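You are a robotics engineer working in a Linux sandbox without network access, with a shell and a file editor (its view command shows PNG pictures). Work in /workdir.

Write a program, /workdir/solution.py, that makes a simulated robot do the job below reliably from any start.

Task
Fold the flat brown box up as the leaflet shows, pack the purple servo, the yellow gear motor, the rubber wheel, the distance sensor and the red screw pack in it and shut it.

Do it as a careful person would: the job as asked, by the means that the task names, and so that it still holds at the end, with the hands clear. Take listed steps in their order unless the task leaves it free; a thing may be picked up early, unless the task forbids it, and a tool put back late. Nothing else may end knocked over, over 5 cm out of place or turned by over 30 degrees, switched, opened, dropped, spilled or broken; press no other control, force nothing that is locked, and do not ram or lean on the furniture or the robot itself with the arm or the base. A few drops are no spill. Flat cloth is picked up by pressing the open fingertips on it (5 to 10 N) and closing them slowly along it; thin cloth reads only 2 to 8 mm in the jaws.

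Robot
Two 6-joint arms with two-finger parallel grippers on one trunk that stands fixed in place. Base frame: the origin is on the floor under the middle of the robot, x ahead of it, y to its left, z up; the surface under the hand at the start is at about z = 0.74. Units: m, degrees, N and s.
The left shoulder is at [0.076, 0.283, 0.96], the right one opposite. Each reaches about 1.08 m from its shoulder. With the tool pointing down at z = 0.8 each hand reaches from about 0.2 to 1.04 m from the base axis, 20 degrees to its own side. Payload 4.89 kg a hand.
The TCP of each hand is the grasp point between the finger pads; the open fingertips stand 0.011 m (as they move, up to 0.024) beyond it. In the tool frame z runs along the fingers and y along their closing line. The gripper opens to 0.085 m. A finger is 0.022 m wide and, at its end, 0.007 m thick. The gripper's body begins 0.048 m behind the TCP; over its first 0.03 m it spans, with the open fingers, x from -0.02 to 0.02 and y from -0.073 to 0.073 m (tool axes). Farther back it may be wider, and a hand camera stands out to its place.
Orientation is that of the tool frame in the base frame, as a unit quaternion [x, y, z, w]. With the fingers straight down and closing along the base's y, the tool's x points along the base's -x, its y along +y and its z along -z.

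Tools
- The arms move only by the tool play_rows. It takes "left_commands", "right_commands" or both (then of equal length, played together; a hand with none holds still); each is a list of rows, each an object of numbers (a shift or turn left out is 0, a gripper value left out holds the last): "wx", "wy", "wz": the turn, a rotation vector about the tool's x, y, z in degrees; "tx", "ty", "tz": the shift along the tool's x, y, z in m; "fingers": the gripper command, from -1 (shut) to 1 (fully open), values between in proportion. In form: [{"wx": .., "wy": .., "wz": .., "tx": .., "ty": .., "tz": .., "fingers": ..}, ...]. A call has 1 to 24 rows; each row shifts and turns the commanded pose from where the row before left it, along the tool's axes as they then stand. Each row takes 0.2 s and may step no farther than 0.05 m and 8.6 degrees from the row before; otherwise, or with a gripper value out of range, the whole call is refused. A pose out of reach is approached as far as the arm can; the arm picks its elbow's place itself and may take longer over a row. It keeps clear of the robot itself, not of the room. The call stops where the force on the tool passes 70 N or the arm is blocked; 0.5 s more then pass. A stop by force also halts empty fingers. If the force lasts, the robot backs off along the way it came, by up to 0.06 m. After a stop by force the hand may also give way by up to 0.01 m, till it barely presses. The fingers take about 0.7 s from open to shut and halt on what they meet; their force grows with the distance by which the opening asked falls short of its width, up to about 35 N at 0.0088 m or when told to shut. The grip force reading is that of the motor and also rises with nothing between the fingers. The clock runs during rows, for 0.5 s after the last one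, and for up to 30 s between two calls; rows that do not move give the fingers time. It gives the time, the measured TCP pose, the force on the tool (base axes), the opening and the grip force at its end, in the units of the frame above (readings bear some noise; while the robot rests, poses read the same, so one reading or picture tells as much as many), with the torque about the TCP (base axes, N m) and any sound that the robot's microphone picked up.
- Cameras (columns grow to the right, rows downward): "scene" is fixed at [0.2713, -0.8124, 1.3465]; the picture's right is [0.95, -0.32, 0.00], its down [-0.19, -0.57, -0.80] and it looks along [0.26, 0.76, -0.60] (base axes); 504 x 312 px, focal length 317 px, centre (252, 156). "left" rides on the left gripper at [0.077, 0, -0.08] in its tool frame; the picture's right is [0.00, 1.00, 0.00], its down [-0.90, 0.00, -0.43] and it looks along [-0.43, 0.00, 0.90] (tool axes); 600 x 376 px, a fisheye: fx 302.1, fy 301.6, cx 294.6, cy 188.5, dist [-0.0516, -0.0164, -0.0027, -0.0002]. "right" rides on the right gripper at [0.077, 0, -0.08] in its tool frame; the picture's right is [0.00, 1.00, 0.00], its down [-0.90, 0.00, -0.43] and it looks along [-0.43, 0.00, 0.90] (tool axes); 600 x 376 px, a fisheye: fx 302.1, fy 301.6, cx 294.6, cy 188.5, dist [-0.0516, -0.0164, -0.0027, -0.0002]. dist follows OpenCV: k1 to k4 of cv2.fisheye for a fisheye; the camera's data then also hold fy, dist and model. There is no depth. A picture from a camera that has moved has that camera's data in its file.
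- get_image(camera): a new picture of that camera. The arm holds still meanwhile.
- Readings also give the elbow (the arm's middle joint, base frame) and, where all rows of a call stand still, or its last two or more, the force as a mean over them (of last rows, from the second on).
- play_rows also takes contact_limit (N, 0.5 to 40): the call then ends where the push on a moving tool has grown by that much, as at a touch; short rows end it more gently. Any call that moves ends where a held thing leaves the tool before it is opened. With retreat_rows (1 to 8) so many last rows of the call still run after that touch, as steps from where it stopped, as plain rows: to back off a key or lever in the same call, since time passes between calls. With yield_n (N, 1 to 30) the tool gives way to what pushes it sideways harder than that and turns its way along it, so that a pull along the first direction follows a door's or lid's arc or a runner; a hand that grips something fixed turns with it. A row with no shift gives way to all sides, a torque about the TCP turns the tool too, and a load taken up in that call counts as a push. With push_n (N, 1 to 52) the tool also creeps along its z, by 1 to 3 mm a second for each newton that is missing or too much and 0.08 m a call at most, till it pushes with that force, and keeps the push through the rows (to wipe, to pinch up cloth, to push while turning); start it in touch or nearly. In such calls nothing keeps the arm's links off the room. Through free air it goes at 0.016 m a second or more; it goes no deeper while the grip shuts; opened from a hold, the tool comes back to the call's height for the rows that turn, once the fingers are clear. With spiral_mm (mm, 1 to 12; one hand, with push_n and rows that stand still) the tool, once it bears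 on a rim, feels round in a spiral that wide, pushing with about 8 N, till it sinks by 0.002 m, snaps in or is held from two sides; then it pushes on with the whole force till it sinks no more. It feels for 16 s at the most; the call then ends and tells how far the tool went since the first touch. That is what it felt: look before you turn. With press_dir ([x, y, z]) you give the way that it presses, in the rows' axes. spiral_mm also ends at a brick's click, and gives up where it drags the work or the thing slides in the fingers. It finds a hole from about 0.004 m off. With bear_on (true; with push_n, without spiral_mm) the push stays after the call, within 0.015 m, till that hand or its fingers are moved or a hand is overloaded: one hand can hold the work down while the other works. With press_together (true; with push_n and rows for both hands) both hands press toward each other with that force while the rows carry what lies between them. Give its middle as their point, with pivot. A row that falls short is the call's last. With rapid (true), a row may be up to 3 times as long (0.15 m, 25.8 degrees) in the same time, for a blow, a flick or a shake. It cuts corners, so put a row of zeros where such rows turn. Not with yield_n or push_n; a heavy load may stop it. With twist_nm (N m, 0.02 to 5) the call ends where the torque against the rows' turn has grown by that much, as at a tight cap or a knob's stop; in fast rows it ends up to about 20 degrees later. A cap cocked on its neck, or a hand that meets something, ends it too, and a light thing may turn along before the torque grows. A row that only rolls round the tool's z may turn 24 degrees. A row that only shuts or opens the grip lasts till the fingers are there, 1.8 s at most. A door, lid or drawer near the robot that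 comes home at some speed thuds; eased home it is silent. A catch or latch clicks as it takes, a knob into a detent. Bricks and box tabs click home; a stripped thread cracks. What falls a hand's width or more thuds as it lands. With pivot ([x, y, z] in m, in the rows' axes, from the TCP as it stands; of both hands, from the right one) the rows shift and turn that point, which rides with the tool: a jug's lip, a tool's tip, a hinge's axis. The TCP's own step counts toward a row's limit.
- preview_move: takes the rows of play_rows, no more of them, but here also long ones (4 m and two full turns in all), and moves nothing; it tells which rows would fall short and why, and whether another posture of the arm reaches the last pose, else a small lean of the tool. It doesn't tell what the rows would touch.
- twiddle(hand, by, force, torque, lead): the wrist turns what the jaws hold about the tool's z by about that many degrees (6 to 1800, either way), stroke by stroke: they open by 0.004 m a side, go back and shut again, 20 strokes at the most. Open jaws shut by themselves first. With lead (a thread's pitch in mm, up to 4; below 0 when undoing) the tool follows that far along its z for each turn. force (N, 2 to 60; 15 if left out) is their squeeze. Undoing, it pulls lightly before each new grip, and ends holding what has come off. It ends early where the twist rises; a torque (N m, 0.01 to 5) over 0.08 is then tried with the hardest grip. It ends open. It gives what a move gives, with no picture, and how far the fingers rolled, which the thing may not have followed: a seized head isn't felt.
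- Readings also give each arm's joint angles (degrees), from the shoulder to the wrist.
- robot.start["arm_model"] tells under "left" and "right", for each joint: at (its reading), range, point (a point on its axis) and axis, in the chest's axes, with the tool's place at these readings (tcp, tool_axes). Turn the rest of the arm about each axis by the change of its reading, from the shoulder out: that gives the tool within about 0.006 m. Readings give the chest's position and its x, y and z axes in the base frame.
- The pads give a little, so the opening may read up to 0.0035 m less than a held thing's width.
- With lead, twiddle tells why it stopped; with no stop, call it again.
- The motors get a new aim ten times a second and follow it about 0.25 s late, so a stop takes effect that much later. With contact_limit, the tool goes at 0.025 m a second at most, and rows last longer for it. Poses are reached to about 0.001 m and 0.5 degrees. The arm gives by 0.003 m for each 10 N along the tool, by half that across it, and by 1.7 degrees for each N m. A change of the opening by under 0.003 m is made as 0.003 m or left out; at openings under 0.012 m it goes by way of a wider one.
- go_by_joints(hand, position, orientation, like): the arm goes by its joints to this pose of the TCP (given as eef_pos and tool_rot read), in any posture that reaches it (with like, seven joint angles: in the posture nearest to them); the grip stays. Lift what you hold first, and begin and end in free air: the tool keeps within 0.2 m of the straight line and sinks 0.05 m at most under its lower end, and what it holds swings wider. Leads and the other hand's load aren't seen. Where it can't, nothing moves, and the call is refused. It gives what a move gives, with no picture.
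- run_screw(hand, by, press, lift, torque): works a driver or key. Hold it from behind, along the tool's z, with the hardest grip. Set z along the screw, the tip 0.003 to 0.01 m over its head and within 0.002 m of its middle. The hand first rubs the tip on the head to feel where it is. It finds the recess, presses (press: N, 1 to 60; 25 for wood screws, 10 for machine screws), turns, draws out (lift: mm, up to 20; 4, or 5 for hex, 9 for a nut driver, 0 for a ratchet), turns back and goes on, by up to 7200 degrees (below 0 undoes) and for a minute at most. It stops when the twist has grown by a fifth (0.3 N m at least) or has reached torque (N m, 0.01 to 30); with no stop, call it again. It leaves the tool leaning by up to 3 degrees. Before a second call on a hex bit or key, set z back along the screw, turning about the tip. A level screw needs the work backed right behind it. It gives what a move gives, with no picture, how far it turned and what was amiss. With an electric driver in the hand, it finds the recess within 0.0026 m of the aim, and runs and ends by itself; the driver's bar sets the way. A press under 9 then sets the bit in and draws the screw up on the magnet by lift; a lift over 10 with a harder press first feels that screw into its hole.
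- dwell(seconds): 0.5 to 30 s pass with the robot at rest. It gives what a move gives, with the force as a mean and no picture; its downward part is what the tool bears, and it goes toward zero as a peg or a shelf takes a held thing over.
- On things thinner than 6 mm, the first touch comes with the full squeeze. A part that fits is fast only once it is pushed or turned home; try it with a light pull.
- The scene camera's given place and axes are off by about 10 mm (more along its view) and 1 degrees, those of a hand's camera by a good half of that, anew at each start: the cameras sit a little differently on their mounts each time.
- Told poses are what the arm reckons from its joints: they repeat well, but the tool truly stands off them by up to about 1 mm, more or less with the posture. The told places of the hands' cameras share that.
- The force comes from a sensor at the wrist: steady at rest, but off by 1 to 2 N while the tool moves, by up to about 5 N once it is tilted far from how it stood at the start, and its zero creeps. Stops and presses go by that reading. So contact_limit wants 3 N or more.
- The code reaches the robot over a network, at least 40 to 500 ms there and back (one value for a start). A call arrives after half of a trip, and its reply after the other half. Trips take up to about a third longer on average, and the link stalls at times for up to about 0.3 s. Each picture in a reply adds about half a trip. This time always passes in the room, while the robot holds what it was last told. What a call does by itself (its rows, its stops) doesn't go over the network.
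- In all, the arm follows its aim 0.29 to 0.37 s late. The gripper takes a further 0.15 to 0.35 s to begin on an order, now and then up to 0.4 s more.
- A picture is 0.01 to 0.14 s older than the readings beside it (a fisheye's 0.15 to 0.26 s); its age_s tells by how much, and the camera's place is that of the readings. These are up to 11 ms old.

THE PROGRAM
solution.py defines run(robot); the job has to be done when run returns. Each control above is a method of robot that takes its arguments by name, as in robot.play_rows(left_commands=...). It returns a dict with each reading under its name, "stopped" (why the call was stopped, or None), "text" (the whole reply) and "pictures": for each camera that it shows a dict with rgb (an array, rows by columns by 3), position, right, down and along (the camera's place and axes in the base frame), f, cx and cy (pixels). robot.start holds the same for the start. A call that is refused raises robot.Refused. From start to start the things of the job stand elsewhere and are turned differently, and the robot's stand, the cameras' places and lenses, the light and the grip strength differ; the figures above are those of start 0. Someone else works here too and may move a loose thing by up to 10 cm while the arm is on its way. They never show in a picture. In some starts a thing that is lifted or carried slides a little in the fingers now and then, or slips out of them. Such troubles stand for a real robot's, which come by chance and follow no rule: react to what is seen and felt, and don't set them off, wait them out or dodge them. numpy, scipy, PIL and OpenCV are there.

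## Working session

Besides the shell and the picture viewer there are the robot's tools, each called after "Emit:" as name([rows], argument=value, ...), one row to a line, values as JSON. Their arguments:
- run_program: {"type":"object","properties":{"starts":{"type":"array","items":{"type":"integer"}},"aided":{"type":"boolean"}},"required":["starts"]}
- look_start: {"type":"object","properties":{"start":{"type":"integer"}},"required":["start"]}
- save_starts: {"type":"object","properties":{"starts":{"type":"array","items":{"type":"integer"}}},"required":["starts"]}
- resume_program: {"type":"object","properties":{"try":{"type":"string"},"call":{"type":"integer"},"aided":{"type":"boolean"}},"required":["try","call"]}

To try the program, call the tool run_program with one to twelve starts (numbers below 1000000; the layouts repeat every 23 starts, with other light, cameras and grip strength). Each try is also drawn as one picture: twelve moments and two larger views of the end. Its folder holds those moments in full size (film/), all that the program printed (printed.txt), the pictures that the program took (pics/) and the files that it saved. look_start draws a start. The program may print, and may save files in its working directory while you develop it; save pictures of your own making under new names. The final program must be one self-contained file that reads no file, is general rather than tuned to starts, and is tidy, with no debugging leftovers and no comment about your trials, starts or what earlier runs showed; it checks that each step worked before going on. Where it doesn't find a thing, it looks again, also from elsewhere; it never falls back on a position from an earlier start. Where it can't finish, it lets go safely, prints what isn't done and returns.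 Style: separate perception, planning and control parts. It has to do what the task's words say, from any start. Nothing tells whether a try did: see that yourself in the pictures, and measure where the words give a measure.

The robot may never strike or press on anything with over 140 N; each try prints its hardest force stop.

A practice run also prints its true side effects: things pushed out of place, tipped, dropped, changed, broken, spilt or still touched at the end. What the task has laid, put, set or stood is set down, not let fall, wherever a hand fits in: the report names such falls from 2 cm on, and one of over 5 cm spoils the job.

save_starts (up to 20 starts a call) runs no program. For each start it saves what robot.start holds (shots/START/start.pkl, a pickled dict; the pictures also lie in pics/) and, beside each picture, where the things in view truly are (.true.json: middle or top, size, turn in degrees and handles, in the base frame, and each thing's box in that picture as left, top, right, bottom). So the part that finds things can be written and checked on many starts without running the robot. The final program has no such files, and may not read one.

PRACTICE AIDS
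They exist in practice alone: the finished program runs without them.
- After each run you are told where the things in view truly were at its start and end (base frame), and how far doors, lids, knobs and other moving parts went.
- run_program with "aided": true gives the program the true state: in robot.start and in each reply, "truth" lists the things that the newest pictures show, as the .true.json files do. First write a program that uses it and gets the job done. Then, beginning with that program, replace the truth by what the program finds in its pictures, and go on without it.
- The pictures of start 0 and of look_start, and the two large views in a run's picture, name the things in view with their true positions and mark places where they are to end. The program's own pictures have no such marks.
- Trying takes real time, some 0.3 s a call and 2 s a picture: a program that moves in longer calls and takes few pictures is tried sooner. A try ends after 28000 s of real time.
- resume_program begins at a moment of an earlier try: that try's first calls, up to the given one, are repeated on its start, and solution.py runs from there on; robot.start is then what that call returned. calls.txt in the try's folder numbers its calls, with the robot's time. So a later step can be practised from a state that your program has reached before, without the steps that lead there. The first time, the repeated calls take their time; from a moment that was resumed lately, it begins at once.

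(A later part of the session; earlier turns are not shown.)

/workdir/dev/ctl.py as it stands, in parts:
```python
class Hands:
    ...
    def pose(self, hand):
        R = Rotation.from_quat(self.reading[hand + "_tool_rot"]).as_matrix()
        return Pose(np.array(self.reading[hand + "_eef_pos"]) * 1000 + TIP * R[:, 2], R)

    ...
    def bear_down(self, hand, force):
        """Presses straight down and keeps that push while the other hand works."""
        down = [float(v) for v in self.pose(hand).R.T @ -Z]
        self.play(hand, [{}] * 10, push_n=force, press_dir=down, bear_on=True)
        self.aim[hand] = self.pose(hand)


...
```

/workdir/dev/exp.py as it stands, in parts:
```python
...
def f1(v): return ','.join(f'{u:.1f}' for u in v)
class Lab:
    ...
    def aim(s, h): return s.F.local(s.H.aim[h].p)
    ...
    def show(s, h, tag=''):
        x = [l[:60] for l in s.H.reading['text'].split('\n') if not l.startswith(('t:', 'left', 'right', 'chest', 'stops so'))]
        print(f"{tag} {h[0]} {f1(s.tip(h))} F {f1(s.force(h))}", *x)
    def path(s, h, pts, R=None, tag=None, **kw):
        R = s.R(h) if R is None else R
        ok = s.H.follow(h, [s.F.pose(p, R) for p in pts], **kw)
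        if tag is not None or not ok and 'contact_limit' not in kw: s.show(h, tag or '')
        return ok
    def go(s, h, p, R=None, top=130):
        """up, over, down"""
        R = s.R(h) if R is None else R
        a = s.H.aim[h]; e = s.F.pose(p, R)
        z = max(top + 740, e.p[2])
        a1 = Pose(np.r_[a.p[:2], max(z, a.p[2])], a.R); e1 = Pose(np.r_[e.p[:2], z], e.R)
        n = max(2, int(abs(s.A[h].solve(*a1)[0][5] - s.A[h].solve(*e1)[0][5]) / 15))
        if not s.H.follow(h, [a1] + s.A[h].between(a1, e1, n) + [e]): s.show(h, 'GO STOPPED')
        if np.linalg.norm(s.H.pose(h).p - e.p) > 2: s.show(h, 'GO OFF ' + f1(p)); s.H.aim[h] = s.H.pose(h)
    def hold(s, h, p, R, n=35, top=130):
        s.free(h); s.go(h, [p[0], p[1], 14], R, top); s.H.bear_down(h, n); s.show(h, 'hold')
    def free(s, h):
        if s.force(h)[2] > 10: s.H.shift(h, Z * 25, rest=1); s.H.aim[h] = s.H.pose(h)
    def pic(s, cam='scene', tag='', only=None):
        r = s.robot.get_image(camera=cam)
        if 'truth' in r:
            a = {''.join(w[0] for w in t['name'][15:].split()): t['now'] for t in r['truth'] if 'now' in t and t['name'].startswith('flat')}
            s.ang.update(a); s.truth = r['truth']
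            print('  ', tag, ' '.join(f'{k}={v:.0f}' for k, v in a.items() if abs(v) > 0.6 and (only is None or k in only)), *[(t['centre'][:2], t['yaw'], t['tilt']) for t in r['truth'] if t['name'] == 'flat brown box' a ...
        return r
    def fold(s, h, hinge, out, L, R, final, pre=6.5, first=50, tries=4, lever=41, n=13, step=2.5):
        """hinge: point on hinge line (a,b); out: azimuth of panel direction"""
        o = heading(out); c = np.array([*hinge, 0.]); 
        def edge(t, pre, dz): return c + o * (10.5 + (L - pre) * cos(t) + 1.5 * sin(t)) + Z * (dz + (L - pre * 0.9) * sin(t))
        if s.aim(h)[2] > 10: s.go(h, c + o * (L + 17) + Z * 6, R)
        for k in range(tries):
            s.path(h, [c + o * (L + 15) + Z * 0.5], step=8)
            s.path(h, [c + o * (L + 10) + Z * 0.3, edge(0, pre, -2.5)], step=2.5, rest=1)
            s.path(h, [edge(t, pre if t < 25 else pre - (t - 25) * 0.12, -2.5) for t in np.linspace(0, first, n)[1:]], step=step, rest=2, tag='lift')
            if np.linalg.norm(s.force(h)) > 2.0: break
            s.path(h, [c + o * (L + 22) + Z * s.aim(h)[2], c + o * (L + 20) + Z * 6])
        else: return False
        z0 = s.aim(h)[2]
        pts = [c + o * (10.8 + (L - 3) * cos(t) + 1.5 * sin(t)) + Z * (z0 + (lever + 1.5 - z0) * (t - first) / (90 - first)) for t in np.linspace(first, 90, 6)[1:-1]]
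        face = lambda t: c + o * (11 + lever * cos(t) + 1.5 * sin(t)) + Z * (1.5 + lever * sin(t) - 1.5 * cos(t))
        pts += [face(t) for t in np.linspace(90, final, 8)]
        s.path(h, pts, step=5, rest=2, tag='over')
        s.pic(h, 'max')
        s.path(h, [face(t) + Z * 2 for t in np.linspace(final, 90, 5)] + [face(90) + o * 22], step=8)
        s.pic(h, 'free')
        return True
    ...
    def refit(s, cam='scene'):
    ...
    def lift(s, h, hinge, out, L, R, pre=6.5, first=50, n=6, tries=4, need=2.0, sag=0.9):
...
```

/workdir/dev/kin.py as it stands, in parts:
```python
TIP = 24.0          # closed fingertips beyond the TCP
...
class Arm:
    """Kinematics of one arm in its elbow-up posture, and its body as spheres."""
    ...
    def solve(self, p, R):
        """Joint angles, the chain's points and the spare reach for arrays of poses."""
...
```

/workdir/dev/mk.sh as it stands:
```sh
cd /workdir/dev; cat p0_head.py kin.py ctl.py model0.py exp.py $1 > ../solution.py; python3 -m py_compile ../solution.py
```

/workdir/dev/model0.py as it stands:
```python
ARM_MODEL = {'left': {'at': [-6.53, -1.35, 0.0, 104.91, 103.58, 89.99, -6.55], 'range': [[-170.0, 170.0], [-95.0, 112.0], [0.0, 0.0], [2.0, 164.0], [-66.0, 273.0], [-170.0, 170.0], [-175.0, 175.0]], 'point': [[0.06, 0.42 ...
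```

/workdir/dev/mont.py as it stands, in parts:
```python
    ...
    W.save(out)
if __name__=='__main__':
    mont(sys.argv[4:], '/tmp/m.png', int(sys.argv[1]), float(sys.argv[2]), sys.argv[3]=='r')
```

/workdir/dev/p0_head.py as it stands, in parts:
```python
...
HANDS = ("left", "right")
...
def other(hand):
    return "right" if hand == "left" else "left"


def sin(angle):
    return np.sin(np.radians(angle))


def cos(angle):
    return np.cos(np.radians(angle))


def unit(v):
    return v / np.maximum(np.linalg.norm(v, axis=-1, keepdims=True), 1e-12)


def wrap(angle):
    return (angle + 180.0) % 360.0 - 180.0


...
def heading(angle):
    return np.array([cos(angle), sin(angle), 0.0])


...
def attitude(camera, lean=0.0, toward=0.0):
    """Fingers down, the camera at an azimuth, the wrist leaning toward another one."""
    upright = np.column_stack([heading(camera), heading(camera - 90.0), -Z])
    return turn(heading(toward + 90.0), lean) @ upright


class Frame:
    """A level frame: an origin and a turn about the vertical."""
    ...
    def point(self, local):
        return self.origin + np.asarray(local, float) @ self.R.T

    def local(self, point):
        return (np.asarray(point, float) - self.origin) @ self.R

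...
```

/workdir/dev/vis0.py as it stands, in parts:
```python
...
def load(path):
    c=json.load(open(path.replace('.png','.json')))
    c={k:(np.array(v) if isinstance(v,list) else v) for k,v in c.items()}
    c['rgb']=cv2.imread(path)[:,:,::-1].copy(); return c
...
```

View /tmp/m.png

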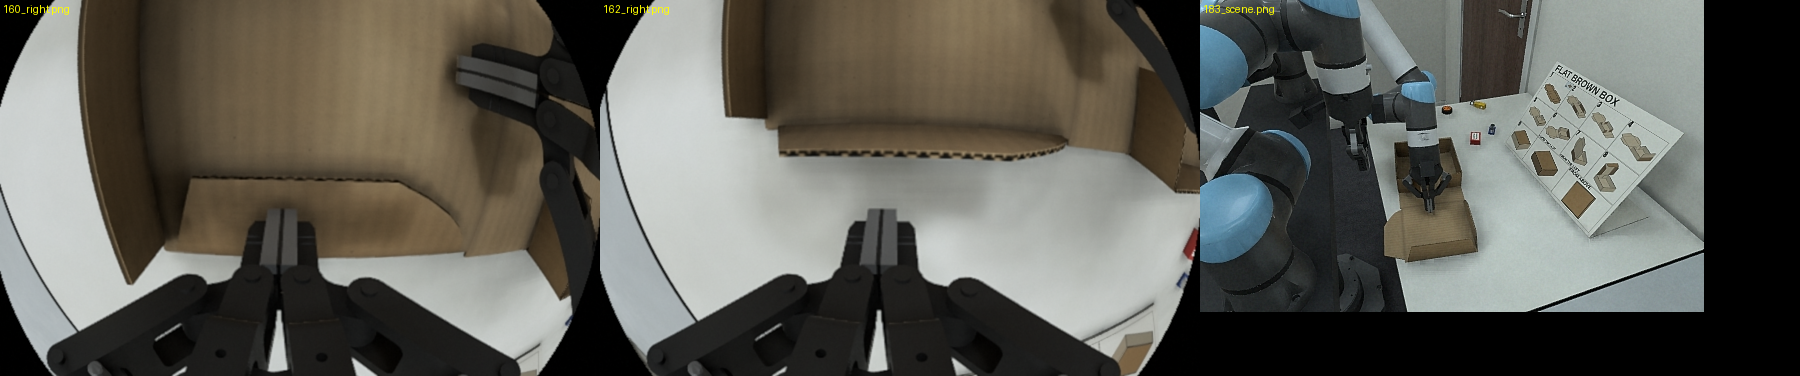

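```bash
cd /workdir/dev
cat > e13.py <<'EOF'
def run(robot):
    s = Lab(robot)
    s.path('right', [s.aim('right') + Z * 100]); s.go('right', [60, -330, 140], attitude(270))
    s.refit()
    s.free('left'); s.go('left', [-100, -100, 150], attitude(180))
    s.hold('right', (25, -262), attitude(270, 20, 300), 45)
    s.fold('left', (-82.5, -215), 180, 43.5, attitude(180), 172, n=6, step=20, lever=33, pre=5.5)
    s.hold('left', (0, 20), attitude(90, 20, 90), 30)
    h = 'right'; s.free(h); s.refit()
    s.go(h, [0, -335, 8], attitude(270))
    s.lift(h, (0, -86.5), 270, 218, attitude(270), pre=3, first=40, n=9, need=0.7, sag=5)
    s.pic()
    s.path(h, [[0, -97.5 - 217 * cos(t), 205 * sin(t)] for t in np.linspace(40, 92, 8)], step=20, rest=2, tag='up'); s.pic()
    s.path(h, [[0, -300, 200], [0, -330, 230]], step=25); s.pic()
EOF
sh mk.sh e13.py
```

```text
(no output)
```

Emit:
resume_program(try="020_start0", call=128, aided=true)

```text
start 0: the program ran to its end; ended at 319 s after 42 calls; force stops 0; side effects: none; picture: runs/021_start0/film.png
truly, at the start (base frame, m): flat brown box middle [0.423, -0.108, 0.741], turned 172.0 degrees; purple servo middle [0.495, 0.162, 0.75], turned 114.0 degrees; flat brown box inside top [0.423, -0.11, 0.743], turned 172.0 degrees; yellow gear motor middle [0.727, 0.214, 0.749], turned 131.0 degrees; rubber wheel middle [0.597, 0.21, 0.749], turned 67.0 degrees; distance sensor middle [0.707, 0.032, 0.749], turned -121.0 degrees; red screw pack middle [0.629, -0.004, 0.749], turned 67.0 degrees; box leaflet middle [0.817, -0.257, 0.873], turned -87.0 degrees; flat brown box left back ear middle [0.519, -0.235, 0.741], turned to 0.0 degrees (shut 90.0, open 0.0); flat brown box left side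 middle [0.535, -0.124, 0.741], turned to -0.0 degrees (shut 90.0, open 0.0); flat brown box left lid wing middle [0.494, -0.345, 0.741], turned to 0.0 degrees (shut 90.0, open 0.0); flat brown box left front ear middle [0.551, -0.013, 0.741], turned to -0.0 degrees (shut 90.0, open 0.0); flat brown box back wall middle [0.407, -0.221, 0.741], turned to -0.0 degrees (shut 90.0, open 0.0); flat brown box lid middle [0.392, -0.327, 0.741], turned to 0.0 degrees (shut 90.0, open 0.0); flat brown box inner wall middle [0.447, 0.063, 0.741], turned to -0.0 degrees (shut 90.0, open 0.0); flat brown box lid flap middle [0.378, -0.43, 0.741], turned to 0.0 degrees (shut 90.0, open 0.0)
truly, at the end (base frame, m): flat brown box middle [0.431, -0.106, 0.741], turned 172.0 degrees; purple servo middle [0.495, 0.162, 0.75], turned 114.0 degrees; flat brown box inside top [0.431, -0.107, 0.743], turned 172.0 degrees; yellow gear motor middle [0.727, 0.214, 0.749], turned 131.0 degrees; rubber wheel middle [0.597, 0.21, 0.749], turned 67.0 degrees; distance sensor middle [0.707, 0.032, 0.749], turned -121.0 degrees; red screw pack middle [0.629, -0.004, 0.749], turned 67.0 degrees; flat brown box right back ear middle [0.361, -0.182, 0.769], turned to 85.6 degrees (shut 90.0, open 0.0); flat brown box lid flap middle [0.387, -0.403, 0.763], turned to 95.2 degrees (shut 90.0, open 0.0); flat brown box right lid wing middle [0.297, -0.313, 0.742], turned to 0.6 degrees (shut 90.0, open 0.0); flat brown box back wall middle [0.414, -0.218, 0.741], turned to 0.0 degrees (shut 90.0, open 0.0); flat brown box right side middle [0.345, -0.093, 0.768], turned to 88.7 degrees (shut 90.0, open 0.0); flat brown box lid middle [0.399, -0.325, 0.741], turned to -0.0 degrees (shut 90.0, open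 0.0); flat brown box left lid wing middle [0.479, -0.34, 0.762], turned to 92.3 degrees (shut 90.0, open 0.0); flat brown box left back ear middle [0.476, -0.199, 0.769], turned to 85.4 degrees (shut 90.0, open 0.0); flat brown box right front ear middle [0.386, -0.015, 0.769], turned to 89.6 degrees (shut 90.0, open 0.0)
truly, parts that move: flat brown box left back ear turns from 90 (shut) to 0 (open) degrees: 0 at the start, -24 to 163.6 on the way, 85.4 at the end; flat brown box left side turns from 90 (shut) to 0 (open) degrees: -0 at the start, -0 to 88.7 on the way, 88.7 at the end; flat brown box left lid wing turns from 90 (shut) to 0 (open) degrees: 0 at the start, 0 to 169.9 on the way, 92.3 at the end; flat brown box left front ear turns from 90 (shut) to 0 (open) degrees: -0 at the start, -0 to -0 on the way, -0 at the end; flat brown box back wall turns from 90 (shut) to 0 (open) degrees: -0 at the start, -0.2 to 0.6 on the way, 0 at the end; flat brown box lid turns from 90 (shut) to 0 (open) degrees: 0 at the start, -0.5 to 0.2 on the way, -0 at the end; flat brown box inner wall turns from 90 (shut) to 0 (open) degrees: -0 at the start, -0 to 99.4 on the way, 98.7 at the end; flat brown box lid flap turns from 90 (shut) to 0 (open) degrees: 0 at the start, 0 to 172 on the way, 95.2 at the end
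frame 429.6,-110.9,-8.3 4
hold r 25.8,-261.6,5.3 F -5.0,2.5,45.0
GO OFF -143.0,-215.0,6.0 l -118.4,-149.1,141.6 F -0.2,0.3,-0.5
lift l -98.1,-150.0,167.8 F -0.4,0.0,-0.4
lift l -98.7,-150.0,190.8 F -0.5,0.0,-0.9
lift l -98.5,-149.7,191.4 F -0.7,-0.1,-0.9
lift l -98.6,-149.9,191.2 F -0.6,-0.1,-1.1
GO OFF 0.0,20.0,14.0 l -123.6,-150.2,222.7 F -0.3,0.2,-0.7
hold l -123.8,-149.7,166.4 F -0.5,0.2,0.1
frame 429.6,-111.4,-8.3 4
GO OFF 0.0,-335.0,8.0 r -0.4,-334.9,16.0 F -0.3,0.1,0.1
lift r -0.2,-263.2,134.0 F -0.5,-0.1,-0.2
lift r -0.0,-263.5,147.1 F -0.8,0.1,-0.1
    lf=95 rbe=86 llw=92 rs=89 lbe=85 rfe=90
up r 0.3,-232.9,172.9 F -0.7,0.2,-0.3
    rbe=86 lf=95 llw=92 rs=89 lbe=85 rfe=90
    rbe=86 lf=95 rs=89 llw=92 lbe=85 rfe=90
```

```bash
cd /workdir/dev; head -12 ../runs/021_start0/calls.txt | tail -1; sed -n '128,142p' ../runs/021_start0/calls.txt | tr '\n' ';'; python3 - <<'EOF'
s=open('exp.py').read()
s+='''    def prev(s, legs, full=False):
        """legs: list of (hand, p, R) in box frame"""
        import time
        last = dict(s.H.aim); rows = {h: [] for h in HANDS}
        for h, p, R in legs:
            e = s.F.pose(p, R); a = last[h]
            d = a.R.T @ ((e.p - TIP * e.R[:, 2]) - (a.p - TIP * a.R[:, 2])) / 1000
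            w = Rotation.from_matrix(a.R.T @ e.R).as_rotvec(degrees=True)
            rows[h].append({k: float(v) for k, v in zip(("tx", "ty", "tz", "wx", "wy", "wz"), [*d, *w])}); rows[other(h)].append({}); last[h] = e
        t = time.time()
        r = s.robot.preview_move(left_commands=rows['left'], right_commands=rows['right'])
        print(f'{time.time() - t:.1f}s', {k: v for k, v in r.items() if k != 'text'} if full else '', r['text'])
        return r
'''
open('exp.py','w').write(s)
EOF
cat > e14.py <<'EOF'
def run(robot):
    s = Lab(robot, (429.6, -110.9), -8.3)
    s.show('left'); s.show('right')
    for cam in (180, 0, 90):
        s.prev([('left', [-100, -100, 150], attitude(cam)), ('left', [-143, -215, 130], attitude(cam)), ('left', [-143, -215, 6], attitude(cam))], cam == 180)
EOF
sh mk.sh e14.py
```

```text
12 29.8 s get_image
128 248.6 s play_rows;129 249.9 s play_rows;130 253.6 s play_rows;131 253.6 s get_image;132 254.7 s play_rows;133 258.8 s play_rows;134 261.1 s play_rows;135 263.8 s play_rows;136 266.0 s play_rows;137 266.9 s play_rows;138 268.9 s play_rows;139 271.0 s play_rows;140 272.1 s play_rows;141 273.0 s play_rows;142 275.1 s play_rows;
```

Emit:
resume_program(try="021_start0", call=135, aided=true)

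```text
start 0: the program ran to its end; ended at 264 s after 3 calls; force stops 0; side effects: spares lid is still touched; picture: runs/022_start0/film.png
truly, at the start (base frame, m): flat brown box middle [0.423, -0.108, 0.741], turned 172.0 degrees; purple servo middle [0.495, 0.162, 0.75], turned 114.0 degrees; flat brown box inside top [0.423, -0.11, 0.743], turned 172.0 degrees; yellow gear motor middle [0.727, 0.214, 0.749], turned 131.0 degrees; rubber wheel middle [0.597, 0.21, 0.749], turned 67.0 degrees; distance sensor middle [0.707, 0.032, 0.749], turned -121.0 degrees; red screw pack middle [0.629, -0.004, 0.749], turned 67.0 degrees; box leaflet middle [0.817, -0.257, 0.873], turned -87.0 degrees; flat brown box left back ear middle [0.519, -0.235, 0.741], turned to 0.0 degrees (shut 90.0, open 0.0); flat brown box left side middle [0.535, -0.124, 0.741], turned to -0.0 degrees (shut 90.0, open 0.0); flat brown box left lid wing middle [0.494, -0.345, 0.741], turned to 0.0 degrees (shut 90.0, open 0.0); flat brown box left front ear middle [0.551, -0.013, 0.741], turned to -0.0 degrees (shut 90.0, open 0.0); flat brown box back wall middle [0.407, -0.221, 0.741], turned to -0.0 degrees (shut 90.0, open 0.0); flat brown box lid middle [0.392, -0.327, 0.741], turned to 0.0 degrees (shut 90.0, open 0.0); flat brown box inner wall middle [0.447, 0.063, 0.741], turned to -0.0 degrees (shut 90.0, open 0.0); flat brown box lid flap middle [0.378, -0.43, 0.741], turned to 0.0 degrees (shut 90.0, open 0.0)
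truly, at the end (base frame, m): flat brown box middle [0.43, -0.111, 0.742], turned 172.0 degrees; purple servo middle [0.495, 0.162, 0.75], turned 114.0 degrees; yellow gear motor middle [0.727, 0.214, 0.749], turned 131.0 degrees; rubber wheel middle [0.597, 0.21, 0.749], turned 67.0 degrees; distance sensor middle [0.707, 0.032, 0.749], turned -121.0 degrees; red screw pack middle [0.629, -0.004, 0.749], turned 67.0 degrees; flat brown box lid flap middle [0.386, -0.408, 0.763], turned to 95.1 degrees (shut 90.0, open 0.0); flat brown box lid middle [0.398, -0.33, 0.741], turned to 0.0 degrees (shut 90.0, open 0.0); flat brown box left lid wing middle [0.477, -0.345, 0.762], turned to 92.3 degrees (shut 90.0, open 0.0); flat brown box right lid wing middle [0.296, -0.318, 0.742], turned to 0.6 degrees (shut 90.0, open 0.0); flat brown box right back ear middle [0.36, -0.187, 0.769], turned to 85.8 degrees (shut 90.0, open 0.0); flat brown box back wall middle [0.413, -0.223, 0.742], turned to -0.1 degrees (shut 90.0, open 0.0); flat brown box right side middle [0.344, -0.098, 0.768], turned to 88.7 degrees (shut 90.0, open 0.0); flat brown box left back ear middle [0.475, -0.204, 0.769], turned to 85.6 degrees (shut 90.0, open 0.0); flat brown box inner wall middle [0.441, -0.032, 0.77], turned to 98.6 degrees (shut 90.0, open 0.0); flat brown box left side middle [0.516, -0.123, 0.768], turned to 88.7 degrees (shut 90.0, open 0.0)
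truly, parts that move: flat brown box left back ear turns from 90 (shut) to 0 (open) degrees: 0 at the start, 0 to 85.6 on the way, 85.6 at the end; flat brown box left side turns from 90 (shut) to 0 (open) degrees: -0 at the start, -0 to 88.7 on the way, 88.7 at the end; flat brown box left lid wing turns from 90 (shut) to 0 (open) degrees: 0 at the start, 0 to 92.3 on the way, 92.3 at the end; flat brown box left front ear turns from 90 (shut) to 0 (open) degrees: -0 at the start, -0 to -0 on the way, -0 at the end; flat brown box back wall turns from 90 (shut) to 0 (open) degrees: -0 at the start, -0.2 to -0 on the way, -0.1 at the end; flat brown box lid turns from 90 (shut) to 0 (open) degrees: 0 at the start, 0 to 0.2 on the way, 0 at the end; flat brown box inner wall turns from 90 (shut) to 0 (open) degrees: -0 at the start, -0 to 98.6 on the way, 98.6 at the end; flat brown box lid flap turns from 90 (shut) to 0 (open) degrees: 0 at the start, 0 to 95.1 on the way, 95.1 at the end
xis': [-0.99, 0.15, 0.0], 'pivot': [0.409, -0.249, 0.741], 'now': 0.0, 'shut_open': [90.0, 0.0]}, {'name': 'flat brown box left lid wing', 'centre': [0.477, -0.345, 0.762], 'handles': [[0.475, -0.357, 0.778]], 'moves': 'turns', 'axis': [-0.15, -0.99, 0.0], 'pivot': [0.479, -0.342, 0.741], 'now': 92.3, 'shut_open': [90.0, 0.0]}, {'name': 'flat brown box right lid wing', 'centre': [0.296, -0.318, 0.742], 'handles': [[0.278, -0.328, 0.742]], 'moves': 'turns', 'axis': [0.15, 0.99, 0.0], 'pivot': [0.316, -0.318, 0.741], 'now': 0.6, 'shut_open': [90.0, 0.0]}, {'name': 'flat brown box right back ear', 'centre': [0.36, -0.187, 0.769], 'handles': [[0.382, -0.192, 0.765]], 'moves': 'turns', 'axis': [-0.02, 0.0, 1.0], 'pivot': [0.332, -0.18, 0.769], 'now': 85.8, 'shut_open': [90.0, 0.0]}, {'name':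 'flat brown box back wall', 'centre': [0.413, -0.223, 0.742], 'moves': 'turns', 'axis': [-0.99, 0.15, 0.0], 'pivot': [0.417, -0.196, 0.742], 'now': -0.1, 'shut_open': [90.0, 0.0]}, {'name': 'flat brown box right side', 'centre': [0.344, -0.098, 0.768], 'moves': 'turns', 'axis': [0.15, 0.99, 0.0], 'pivot': [0.344, -0.098, 0.742], 'now': 88.7, 'shut_open': [90.0, 0.0]}, {'name': 'flat brown box left back ear', 'centre': [0.475, -0.204, 0.769], 'handles': [[0.452, -0.202, 0.759]], 'moves': 'turns', 'axis': [-0.02, 0.0, -1.0], 'pivot': [0.504, -0.206, 0.769], 'now': 85.6, 'shut_open': [90.0, 0.0]}, {'name': 'flat brown box left side', 'centre': [0.516, -0.123, 0.768], 'moves': 'turns', 'axis': [-0.15, -0.99, 0.0], 'pivot': [0.515, -0.123, 0.741], 'now': 88.7, 'shut_open': [90.0, 0.0]}, {'name': 'box leaflet', 'centre': [0.817, -0.257, 0.873], 'size': [0.42, 0.193, 0.265], 'yaw': -87.0, 'tilt': 0, 'foot_top_z': [0.74, 1.005]}], 'pictures': {}} left hand would fall short: row 2, 3 (row 2: the arm would meet the other arm; short by 0.07 m and 0.0 degrees; no clear posture reaches the last pose from here; it does with the tool turned by [-15.0, 2.0, 0.0] degrees about the base axes)
0.2s  left hand would fall short: row 1, 2, 3 (row 1: joint 6 at its end (1 is at the shoulder); short by 0.001 m and 52.0 degrees; no clear posture reaches the last pose from here; it does with the tool turned by [-15.0, 2.0, 0.0] degrees about the base axes)
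0.2s  left hand would fall short: row 2, 3 (row 2: the arm would meet the other arm; short by 0.018 m and 0.0 degrees; no clear posture reaches the last pose from here; it does with the tool turned by [2.0, 15.0, 0.0] degrees about the base axes)
```

```bash
cd /workdir/dev
python3 - <<'EOF'
s=open('exp.py').read()
s=s.replace("""        o = heading(out); c = np.array([*hinge, 0.]); 
""","""        o = heading(out); c = np.array([*hinge, 11 * abs(R[2, 0]) + 6.35 * abs(R[2, 1])]); 
""")
s=s.replace("if np.linalg.norm(s.H.pose(h).p - e.p) > 2: s.show(h, 'GO OFF ' + f1(p)); s.H.aim[h] = s.H.pose(h)","if np.linalg.norm(s.H.pose(h).p - e.p) > 2: s.show(h, 'GO OFF ' + f1(p)); print(s.H.reading['text'][-300:]); raise Trouble")
open('exp.py','w').write(s)
s=open('e13.py').read()
i=s.index("    s.fold('left'")
s="def run(robot):\n    s = Lab(robot, (429.6, -110.9), -8.3)\n"+s[i:].replace("43.5, attitude(180)","43.5, attitude(180, 25, 90)")
open('e13.py','w').write(s)
EOF
sh mk.sh e13.py
```

```text
(no output)
```

Emit:
resume_program(try="021_start0", call=135, aided=true)

```text
start 0: the program crashed; ended at 265 s after 1 calls; force stops 0; side effects: spares lid is still touched; picture: runs/023_start0/film.png
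truly, at the start (base frame, m): flat brown box middle [0.423, -0.108, 0.741], turned 172.0 degrees; purple servo middle [0.495, 0.162, 0.75], turned 114.0 degrees; flat brown box inside top [0.423, -0.11, 0.743], turned 172.0 degrees; yellow gear motor middle [0.727, 0.214, 0.749], turned 131.0 degrees; rubber wheel middle [0.597, 0.21, 0.749], turned 67.0 degrees; distance sensor middle [0.707, 0.032, 0.749], turned -121.0 degrees; red screw pack middle [0.629, -0.004, 0.749], turned 67.0 degrees; box leaflet middle [0.817, -0.257, 0.873], turned -87.0 degrees; flat brown box left back ear middle [0.519, -0.235, 0.741], turned to 0.0 degrees (shut 90.0, open 0.0); flat brown box left side middle [0.535, -0.124, 0.741], turned to -0.0 degrees (shut 90.0, open 0.0); flat brown box left lid wing middle [0.494, -0.345, 0.741], turned to 0.0 degrees (shut 90.0, open 0.0); flat brown box left front ear middle [0.551, -0.013, 0.741], turned to -0.0 degrees (shut 90.0, open 0.0); flat brown box back wall middle [0.407, -0.221, 0.741], turned to -0.0 degrees (shut 90.0, open 0.0); flat brown box lid middle [0.392, -0.327, 0.741], turned to 0.0 degrees (shut 90.0, open 0.0); flat brown box inner wall middle [0.447, 0.063, 0.741], turned to -0.0 degrees (shut 90.0, open 0.0); flat brown box lid flap middle [0.378, -0.43, 0.741], turned to 0.0 degrees (shut 90.0, open 0.0)
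truly, at the end (base frame, m): flat brown box middle [0.43, -0.111, 0.742], turned 172.0 degrees; purple servo middle [0.495, 0.162, 0.75], turned 114.0 degrees; flat brown box inside top [0.43, -0.112, 0.743], turned 172.0 degrees; yellow gear motor middle [0.727, 0.214, 0.749], turned 131.0 degrees; rubber wheel middle [0.597, 0.21, 0.749], turned 67.0 degrees; distance sensor middle [0.707, 0.032, 0.749], turned -121.0 degrees; red screw pack middle [0.629, -0.004, 0.749], turned 67.0 degrees; flat brown box lid flap middle [0.386, -0.408, 0.763], turned to 95.1 degrees (shut 90.0, open 0.0); flat brown box lid middle [0.398, -0.33, 0.741], turned to 0.0 degrees (shut 90.0, open 0.0); flat brown box left lid wing middle [0.477, -0.345, 0.762], turned to 92.3 degrees (shut 90.0, open 0.0); flat brown box right lid wing middle [0.296, -0.318, 0.742], turned to 0.6 degrees (shut 90.0, open 0.0); flat brown box back wall middle [0.413, -0.223, 0.742], turned to -0.1 degrees (shut 90.0, open 0.0); flat brown box right back ear middle [0.36, -0.187, 0.769], turned to 85.8 degrees (shut 90.0, open 0.0); flat brown box left back ear middle [0.475, -0.204, 0.769], turned to 85.6 degrees (shut 90.0, open 0.0); flat brown box right side middle [0.344, -0.098, 0.768], turned to 88.7 degrees (shut 90.0, open 0.0); flat brown box left side middle [0.516, -0.123, 0.768], turned to 88.7 degrees (shut 90.0, open 0.0)
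truly, parts that move: flat brown box left back ear turns from 90 (shut) to 0 (open) degrees: 0 at the start, 0 to 85.6 on the way, 85.6 at the end; flat brown box left side turns from 90 (shut) to 0 (open) degrees: -0 at the start, -0 to 88.7 on the way, 88.7 at the end; flat brown box left lid wing turns from 90 (shut) to 0 (open) degrees: 0 at the start, 0 to 92.3 on the way, 92.3 at the end; flat brown box left front ear turns from 90 (shut) to 0 (open) degrees: -0 at the start, -0 to -0 on the way, -0 at the end; flat brown box back wall turns from 90 (shut) to 0 (open) degrees: -0 at the start, -0.1 to -0 on the way, -0.1 at the end; flat brown box lid turns from 90 (shut) to 0 (open) degrees: 0 at the start, 0 to 0 on the way, 0 at the end; flat brown box inner wall turns from 90 (shut) to 0 (open) degrees: -0 at the start, -0 to -0 on the way, -0 at the end; flat brown box lid flap turns from 90 (shut) to 0 (open) degrees: 0 at the start, 0 to 95.1 on the way, 95.1 at the end
GO OFF -143.0,-215.0,8.7 l -130.7,-180.8,136.2 F -1.0,1.4,-0.2
25.5, 13.9, 0.0, 140.1, 138.8, 76.6, -108.8]
right_elbow: [0.155, -0.4579, 1.3729]
left joints allow a turn about the tool's z of: [220.0, 0.0]
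chest position: [-0.0006, 0.0006, 0.9598]
chest axes: [[1.0, 0.0, 0.0008], [0.0, 1.0, -0.0007], [-0.0008, 0.0007, 1.0]]
stops so far: 2, the hardest at 70 N
Traceback (most recent call last):
  File "solution.py", line 324, in run
    s.fold('left', (-82.5, -215), 180, 43.5, attitude(180, 25, 90), 172, n=6, step=20, lever=33, pre=5.5)
    ~~~~~~^^^^^^^^^^^^^^^^^^^^^^^^^^^^^^^^^^^^^^^^^^^^^^^^^^^^^^^^^^^^^^^^^^^^^^^^^^^^^^^^^^^^^^^^^^^^^^^
  File "solution.py", line 253, in fold
    if s.aim(h)[2] > 10: s.go(h, c + o * (L + 17) + Z * 6, R)
                         ~~~~^^^^^^^^^^^^^^^^^^^^^^^^^^^^^^^^
  File "solution.py", line 237, in go
    if np.linalg.norm(s.H.pose(h).p - e.p) > 2: s.show(h, 'GO OFF ' + f1(p)); print(s.H.reading['text'][-300:]); raise Trouble
                                                                                                                 ^^^^^^^^^^^^^
<run_path>.Trouble
```

```bash
cd /workdir/dev; cat > caps0.py <<'EOF'
exec(open('p0_head.py').read()+open('kin.py').read()+open('model0.py').read())
A={h:Arm(ARM_MODEL[h],np.array([0,0,960.]),1 if h=='left' else -1) for h in HANDS}
def caps(h,pose):
    a=A[h]; j,c,s=a.solve(*pose); n=c['inward']; B=a.base; E=c['elbow']; K=c['knee']; C=c['centre']; w=c['w']; al=pose.R[:,2]; x=pose.R[:,0]; y=pose.R[:,1]; p=pose.p
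    u=unit(E-B); K0=K-127*n; f=unit(K0-(E+7*n))
    return {'base':(B-100*Z,B+20*Z,60),'shoulder':(B+38*n,B+158*n,60),'upper':(B+138*n,B+138*n+400*u,50),'elbow':(E+27*n,E+147*n,55),
      'fore':(E+7*n+10*f,E+7*n+390*f,38),'w1':(K0-20*n,K0+120*n,40),'w2':(K-10*w,K+110*w,40),'w3':(C-20*al,C+100*al,40),
      'body':(p-166*al,p-100*al,40),'links':(p-92*al-45*y,p-92*al+45*y,20),'cam':(p-120*al+80*x-20*y,p-120*al+80*x+20*y,20),'finger':(p-10*al,p-60*al,14)}
def sd(a,b):
    s=np.linspace(0,1,60)[:,None]; P=a[0]+s*(a[1]-a[0]); Q=b[0]+s*(b[1]-b[0])
    return np.linalg.norm(P[:,None]-Q[None],axis=-1).min()-a[2]-b[2]
def report(L,R):
    l,r=caps('left',L),caps('right',R)
    d=sorted((round(sd(l[i],r[k])),i,k) for i in l for k in r); print('pair',d[:4])
    for h,c in (('l',l),('r',r)):
        d=sorted((round(sd(c[i],c[k])),i,k) for i in ('base','shoulder','upper') for k in ('w1','w2','w3','body','links','cam','finger')); print('  ',h,d[:3])
if __name__=='__main__':
    F=Frame([429.6,-110.9,740],-8.3); R=F.pose([25.8,-261.6,5.3],attitude(270,20,300))
    report(F.pose([-118.4,-149.1,141.6],attitude(180)),R)
    report(F.pose([-130.7,-180.8,136.2],attitude(180,18,90)),R)
    report(F.pose([-143,-215,8],attitude(180,25,90)),R)
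    report(F.pose([-10,-170,7],attitude(90,25,90)),F.pose([-133.4,-244.2,130.1],attitude(180)))
    import glob,json
    for k in range(23):
        T={}
        for c in ('scene','left','right'):
            for t in json.load(open(f'../shots/{k}/pics/000_{c}.true.json'))['things']: T[t['name']]=t
        b=T['flat brown box']; G=Frame([b['centre'][0]*1000,b['centre'][1]*1000,740],wrap(b['yaw']-180)); l=T.get('box leaflet')
        print(k,G.origin[:2].round(),G.angle,'near wing',G.point([-126,-235,0])[:2].round(),'flap',G.point([0,-348,0])[:2].round(),'leaf',l and (G.local(np.array(l['centre'])*1000)[:2].round(),round(wrap(l['yaw']-G.angle))))
EOF
python3 caps0.py
```

```text
pair [(15, 'cam', 'shoulder'), (24, 'cam', 'upper'), (56, 'w3', 'upper'), (58, 'w2', 'upper')]
   l [(297, 'upper', 'w2'), (306, 'upper', 'w1'), (395, 'upper', 'w3')]
   r [(151, 'upper', 'w2'), (161, 'upper', 'w1'), (171, 'shoulder', 'w2')]
pair [(6, 'cam', 'shoulder'), (20, 'cam', 'upper'), (56, 'body', 'shoulder'), (65, 'links', 'shoulder')]
   l [(294, 'upper', 'w2'), (301, 'upper', 'w1'), (367, 'upper', 'w3')]
   r [(151, 'upper', 'w2'), (161, 'upper', 'w1'), (171, 'shoulder', 'w2')]
pair [(31, 'cam', 'shoulder'), (50, 'cam', 'upper'), (56, 'w3', 'shoulder'), (58, 'body', 'shoulder')]
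   l [(294, 'upper', 'w2'), (299, 'upper', 'w1'), (331, 'upper', 'w3')]
   r [(151, 'upper', 'w2'), (161, 'upper', 'w1'), (171, 'shoulder', 'w2')]
pair [(110, 'w3', 'links'), (111, 'body', 'links'), (112, 'links', 'finger'), (121, 'body', 'finger')]
   l [(298, 'upper', 'w2'), (303, 'upper', 'w1'), (346, 'upper', 'w3')]
   r [(18, 'shoulder', 'cam'), (28, 'upper', 'cam'), (64, 'base', 'cam')]
0 [ 423. -108.] -8.0 near wing [ 266. -323.] flap [ 375. -453.] leaf (array([411., -93.]), -79)
1 [ 432. -228.] 4.0 near wing [ 323. -471.] flap [ 456. -575.] leaf (array([ 331., -266.]), -88)
2 [ 632. -138.] 57.0 near wing [ 760. -372.] flap [ 924. -328.] leaf None
3 [ 437. -190.] -20.0 near wing [ 238. -368.] flap [ 318. -517.] leaf (array([397., -71.]), -74)
4 [ 739. -155.] -12.0 near wing [ 567. -359.] flap [ 667. -495.] leaf None
5 [ 460. -107.] -5.0 near wing [ 314. -330.] flap [ 430. -454.] leaf (array([ 385., -169.]), -90)
6 [364. -32.] -5.0 near wing [ 218. -255.] flap [ 334. -379.] leaf (array([ 453., -115.]), -86)
7 [ 494. -218.] -9.0 near wing [ 333. -430.] flap [ 440. -562.] leaf (array([ 361., -140.]), -72)
8 [ 440. -162.] -23.0 near wing [ 232. -329.] flap [ 304. -482.] leaf (array([327., -73.]), -75)
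9 [ 449. -127.] 6.0 near wing [ 348. -374.] flap [ 485. -473.] leaf (array([ 255., -249.]), -92)
10 [322. -77.] -1.0 near wing [ 192. -310.] flap [ 316. -425.] leaf (array([ 379., -136.]), -73)
11 [ 400. -160.] 2.0 near wing [ 282. -399.] flap [ 412. -508.] leaf (array([ 301., -216.]), -78)
12 [ 438. -157.] -15.0 near wing [ 255. -351.] flap [ 348. -493.] leaf (array([416., -50.]), -71)
13 [470. -79.] -5.0 near wing [ 324. -302.] flap [ 440. -426.] leaf (array([ 292., -217.]), -85)
14 [ 484. -104.] 9.0 near wing [ 396. -356.] flap [ 538. -448.] leaf (array([ 268., -311.]), -96)
15 [ 400. -164.] 1.0 near wing [ 278. -401.] flap [ 406. -512.] leaf (array([ 321., -201.]), -78)
16 [444. -41.] -14.0 near wing [ 265. -239.] flap [ 360. -379.] leaf (array([ 414., -137.]), -82)
17 [ 369. -162.] -13.0 near wing [ 193. -363.] flap [ 291. -501.] leaf (array([ 353., -120.]), -63)
18 [ 651. -154.] 77.0 near wing [ 852. -330.] flap [ 990. -232.] leaf None
19 [ 395. -163.] -14.0 near wing [ 216. -361.] flap [ 311. -501.] leaf (array([ 279., -119.]), -81)
20 [ 414. -138.] -15.0 near wing [ 231. -332.] flap [ 324. -474.] leaf (array([369., -64.]), -65)
21 [ 482. -203.] 7.0 near wing [ 386. -452.] flap [ 524. -548.] leaf (array([ 273., -137.]), -108)
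22 [ 443. -217.] 21.0 near wing [ 410. -482.] flap [ 568. -542.] leaf None
```

```bash
cd /workdir/dev
sed -i 's/43.5, attitude(180, 25, 90)/43.5, attitude(0, 20, 90)/' e13.py; sh mk.sh e13.py
```

```text
(no output)
```

Emit:
resume_program(try="021_start0", call=135, aided=true)

```text
start 0: the program ran to its end; ended at 315 s after 24 calls; force stops 0; side effects: spares is still touched; picture: runs/024_start0/film.png
truly, at the start (base frame, m): flat brown box middle [0.423, -0.108, 0.741], turned 172.0 degrees; purple servo middle [0.495, 0.162, 0.75], turned 114.0 degrees; flat brown box inside top [0.423, -0.11, 0.743], turned 172.0 degrees; yellow gear motor middle [0.727, 0.214, 0.749], turned 131.0 degrees; rubber wheel middle [0.597, 0.21, 0.749], turned 67.0 degrees; distance sensor middle [0.707, 0.032, 0.749], turned -121.0 degrees; red screw pack middle [0.629, -0.004, 0.749], turned 67.0 degrees; box leaflet middle [0.817, -0.257, 0.873], turned -87.0 degrees; flat brown box left back ear middle [0.519, -0.235, 0.741], turned to 0.0 degrees (shut 90.0, open 0.0); flat brown box left side middle [0.535, -0.124, 0.741], turned to -0.0 degrees (shut 90.0, open 0.0); flat brown box left lid wing middle [0.494, -0.345, 0.741], turned to 0.0 degrees (shut 90.0, open 0.0); flat brown box left front ear middle [0.551, -0.013, 0.741], turned to -0.0 degrees (shut 90.0, open 0.0); flat brown box back wall middle [0.407, -0.221, 0.741], turned to -0.0 degrees (shut 90.0, open 0.0); flat brown box lid middle [0.392, -0.327, 0.741], turned to 0.0 degrees (shut 90.0, open 0.0); flat brown box inner wall middle [0.447, 0.063, 0.741], turned to -0.0 degrees (shut 90.0, open 0.0); flat brown box lid flap middle [0.378, -0.43, 0.741], turned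 to 0.0 degrees (shut 90.0, open 0.0)
truly, at the end (base frame, m): flat brown box middle [0.435, -0.112, 0.741], turned 171.0 degrees; yellow gear motor middle [0.727, 0.214, 0.749], turned 131.0 degrees; distance sensor middle [0.707, 0.032, 0.749], turned -121.0 degrees; red screw pack middle [0.629, -0.004, 0.749], turned 67.0 degrees; flat brown box inner wall middle [0.447, -0.033, 0.769], turned to 98.5 degrees (shut 90.0, open 0.0); flat brown box right side middle [0.349, -0.099, 0.768], turned to 88.7 degrees (shut 90.0, open 0.0); flat brown box right back ear middle [0.365, -0.188, 0.769], turned to 85.7 degrees (shut 90.0, open 0.0); flat brown box left back ear middle [0.479, -0.206, 0.769], turned to 85.5 degrees (shut 90.0, open 0.0); flat brown box back wall middle [0.418, -0.224, 0.743], turned to 3.2 degrees (shut 90.0, open 0.0); flat brown box lid flap middle [0.391, -0.403, 0.796], turned to 94.7 degrees (shut 90.0, open 0.0); flat brown box lid middle [0.402, -0.329, 0.76], turned to 7.7 degrees (shut 90.0, open 0.0); flat brown box right lid wing middle [0.321, -0.316, 0.781], turned to 89.7 degrees (shut 90.0, open 0.0); flat brown box left lid wing middle [0.482, -0.341, 0.781], turned to 92.2 degrees (shut 90.0, open 0.0); box leaflet middle [0.817, -0.257, 0.873], turned -87.0 degrees
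truly, parts that move: flat brown box left back ear turns from 90 (shut) to 0 (open) degrees: 0 at the start, 0 to 85.6 on the way, 85.5 at the end; flat brown box left side turns from 90 (shut) to 0 (open) degrees: -0 at the start, -0 to 88.7 on the way, 88.7 at the end; flat brown box left lid wing turns from 90 (shut) to 0 (open) degrees: 0 at the start, 0 to 92.3 on the way, 92.2 at the end; flat brown box left front ear turns from 90 (shut) to 0 (open) degrees: -0 at the start, -0 to -0 on the way, -0 at the end; flat brown box back wall turns from 90 (shut) to 0 (open) degrees: -0 at the start, -0.1 to 19.9 on the way, 3.2 at the end; flat brown box lid turns from 90 (shut) to 0 (open) degrees: 0 at the start, -0.1 to 24.5 on the way, 7.7 at the end; flat brown box inner wall turns from 90 (shut) to 0 (open) degrees: -0 at the start, -0 to 98.6 on the way, 98.5 at the end; flat brown box lid flap turns from 90 (shut) to 0 (open) degrees: 0 at the start, 0 to 95.7 on the way, 94.7 at the end
lift l -123.6,-216.7,32.2 F -12.0,2.7,3.7
over l -59.0,-216.5,11.9 F -0.8,1.7,4.1
   max rlw=166 lf=95 llw=92 rbe=86 lbe=86 rs=89 iw=99 ([0.434, -0.112], 171.0, 0)
   free lf=95 rlw=90 llw=92 rbe=86 lbe=86 rs=89 iw=99 ([0.434, -0.112], 171.0, 0)
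hold l 0.6,18.9,6.3 F -10.3,3.9,30.4
frame 434.3,-112.3,-8.9 3
lift r 0.4,-263.8,134.3 F -0.5,-1.2,-0.3
    lf=96 iw=98 rs=89 l=24 rbe=86 lbe=86 rlw=90 llw=92 bw=20 ([0.435, -0.112], 171.0, 0)
up r 0.0,-89.3,204.6 F -0.3,-0.1,-0.1
    iw=98 rs=89 ls=89 rbe=86 lbe=86 bw=3 rlw=90 llw=92 l=8 lf=95 ([0.435, -0.112], 171.0, 0)
    iw=98 rs=89 rbe=86 lbe=86 bw=3 lf=95 l=8 rlw=90 llw=92 ([0.435, -0.112], 171.0, 0)
```

```bash
cd /workdir/dev; tail -6 ../runs/024_start0/calls.txt | tr '\n' ';'
cat > e15.py <<'EOF'
def run(robot):
    s = Lab(robot, (434.8, -112.3), -8.9); h = 'right'; K = ('bw', 'l', 'lbe', 'rbe', 'lf', 'llw', 'rlw')
    s.go(h, [0, -335, 8], attitude(270), top=200)
    s.path(h, [[0, -312, 12], [0, -308, 40], [0, -290, 90], [0, -255, 125]], step=15, rest=2, tag='up'); s.pic('scene', '', K)
    for p, lam in (([0, -215, 145], 10), ([0, -175, 140], 20), ([0, -140, 110], 25), ([0, -115, 80], 25), ([0, -100, 50], 25)):
        s.path(h, [p], attitude(270, lam, 270), step=10, rest=2, tag='p'); s.pic('scene', '', K)
    s.path(h, [[0, -170, 70], [0, -300, 150], [0, -320, 230]], step=20); s.pic('scene', 'free', K)
    s.hold('left', (0, 20), attitude(90, 20, 90), 30) if 0 else None
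    s.free('left'); s.go('left', [0, 86, 66], attitude(90, 30, 90), top=110); s.H.bear_down('left', 22); s.show('left', 'hold'); s.pic('scene', '', K)
EOF
sh mk.sh e15.py
```

```text
154 307.6 s play_rows;155 307.6 s get_image;156 311.7 s play_rows;157 311.8 s get_image;158 314.7 s play_rows;159 314.7 s get_image;
```

Emit:
resume_program(try="024_start0", call=158, aided=true)

```text
start 0: the program ran to its end; ended at 342 s after 19 calls; force stops 0; side effects: spares front is still touched; spares roll is still touched; picture: runs/025_start0/film.png
truly, at the start (base frame, m): flat brown box middle [0.423, -0.108, 0.741], turned 172.0 degrees; purple servo middle [0.495, 0.162, 0.75], turned 114.0 degrees; flat brown box inside top [0.423, -0.11, 0.743], turned 172.0 degrees; yellow gear motor middle [0.727, 0.214, 0.749], turned 131.0 degrees; rubber wheel middle [0.597, 0.21, 0.749], turned 67.0 degrees; distance sensor middle [0.707, 0.032, 0.749], turned -121.0 degrees; red screw pack middle [0.629, -0.004, 0.749], turned 67.0 degrees; box leaflet middle [0.817, -0.257, 0.873], turned -87.0 degrees; flat brown box left back ear middle [0.519, -0.235, 0.741], turned to 0.0 degrees (shut 90.0, open 0.0); flat brown box left side middle [0.535, -0.124, 0.741], turned to -0.0 degrees (shut 90.0, open 0.0); flat brown box left lid wing middle [0.494, -0.345, 0.741], turned to 0.0 degrees (shut 90.0, open 0.0); flat brown box left front ear middle [0.551, -0.013, 0.741], turned to -0.0 degrees (shut 90.0, open 0.0); flat brown box back wall middle [0.407, -0.221, 0.741], turned to -0.0 degrees (shut 90.0, open 0.0); flat brown box lid middle [0.392, -0.327, 0.741], turned to 0.0 degrees (shut 90.0, open 0.0); flat brown box inner wall middle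 [0.447, 0.063, 0.741], turned to -0.0 degrees (shut 90.0, open 0.0); flat brown box lid flap middle [0.378, -0.43, 0.741], turned to 0.0 degrees (shut 90.0, open 0.0)
truly, at the end (base frame, m): flat brown box middle [0.438, -0.108, 0.741], turned 172.0 degrees; purple servo middle [0.495, 0.162, 0.75], turned 114.0 degrees; flat brown box inside top [0.437, -0.11, 0.743], turned 172.0 degrees; yellow gear motor middle [0.727, 0.214, 0.749], turned 131.0 degrees; rubber wheel middle [0.597, 0.21, 0.749], turned 67.0 degrees; distance sensor middle [0.707, 0.032, 0.749], turned -121.0 degrees; red screw pack middle [0.629, -0.004, 0.749], turned 67.0 degrees; flat brown box wall top middle [0.45, -0.026, 0.795], turned to 80.7 degrees (shut 90.0, open 0.0); flat brown box front wall middle [0.45, -0.022, 0.768], turned to 89.8 degrees (shut 90.0, open 0.0); flat brown box inner wall middle [0.449, -0.029, 0.769], turned to 98.4 degrees (shut 90.0, open 0.0); flat brown box right side middle [0.351, -0.096, 0.768], turned to 88.8 degrees (shut 90.0, open 0.0); flat brown box left side middle [0.524, -0.121, 0.768], turned to 88.8 degrees (shut 90.0, open 0.0); flat brown box lid flap middle [0.412, -0.286, 0.907], turned to 94.6 degrees (shut 90.0, open 0.0); flat brown box right back ear middle [0.369, -0.182, 0.769], turned to 90.2 degrees (shut 90.0, open 0.0); flat brown box back wall middle [0.422, -0.22, 0.746], turned to 9.1 degrees (shut 90.0, open 0.0); flat brown box lid middle [0.413, -0.276, 0.826], turned to 58.7 degrees (shut 90.0, open 0.0)
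truly, parts that move: flat brown box left back ear turns from 90 (shut) to 0 (open) degrees: 0 at the start, 0 to 89.8 on the way, 89.8 at the end; flat brown box left side turns from 90 (shut) to 0 (open) degrees: -0 at the start, -0 to 88.8 on the way, 88.8 at the end; flat brown box left lid wing turns from 90 (shut) to 0 (open) degrees: 0 at the start, 0 to 92.3 on the way, 92.3 at the end; flat brown box left front ear turns from 90 (shut) to 0 (open) degrees: -0 at the start, -0 to -0 on the way, -0 at the end; flat brown box back wall turns from 90 (shut) to 0 (open) degrees: -0 at the start, -0.1 to 14.5 on the way, 9.1 at the end; flat brown box lid turns from 90 (shut) to 0 (open) degrees: 0 at the start, -0.1 to 123 on the way, 58.7 at the end; flat brown box inner wall turns from 90 (shut) to 0 (open) degrees: -0 at the start, -0 to 98.6 on the way, 98.4 at the end; flat brown box lid flap turns from 90 (shut) to 0 (open) degrees: 0 at the start, 0 to 95.7 on the way, 94.6 at the end
up r -0.1,-254.6,125.3 F -0.6,-1.0,-0.3
    lf=95 l=32 rlw=90 rbe=86 ([0.435, -0.112], 171.0, 0)
p r 0.2,-215.3,144.9 F 0.3,-1.6,-0.3
    lf=95 l=39 rlw=90 llw=92 ([0.436, -0.112], 171.0, 0)
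p r 0.3,-175.5,140.1 F -0.5,-1.4,-0.5
    lf=95 l=50 rlw=90 llw=92 ([0.436, -0.112], 171.0, 0)
p r 0.0,-140.2,110.3 F 0.2,-2.4,0.0
    l=68 lf=95 rlw=90 llw=92 ([0.436, -0.112], 171.0, 0)
p r 1.4,-121.2,87.6 F -1.9,-22.2,21.4
    l=86 lf=95 rlw=90 llw=92 ([0.436, -0.112], 171.0, 0)
p r -0.1,-100.7,49.6 F -0.1,-1.6,1.9
    l=123 bw=14 lf=95 rlw=104
   free rbe=90 lbe=90 bw=9 lf=95
hold l 0.2,86.7,58.0 F -3.0,4.0,20.5
    lf=95 rbe=90 lbe=90 bw=9
```

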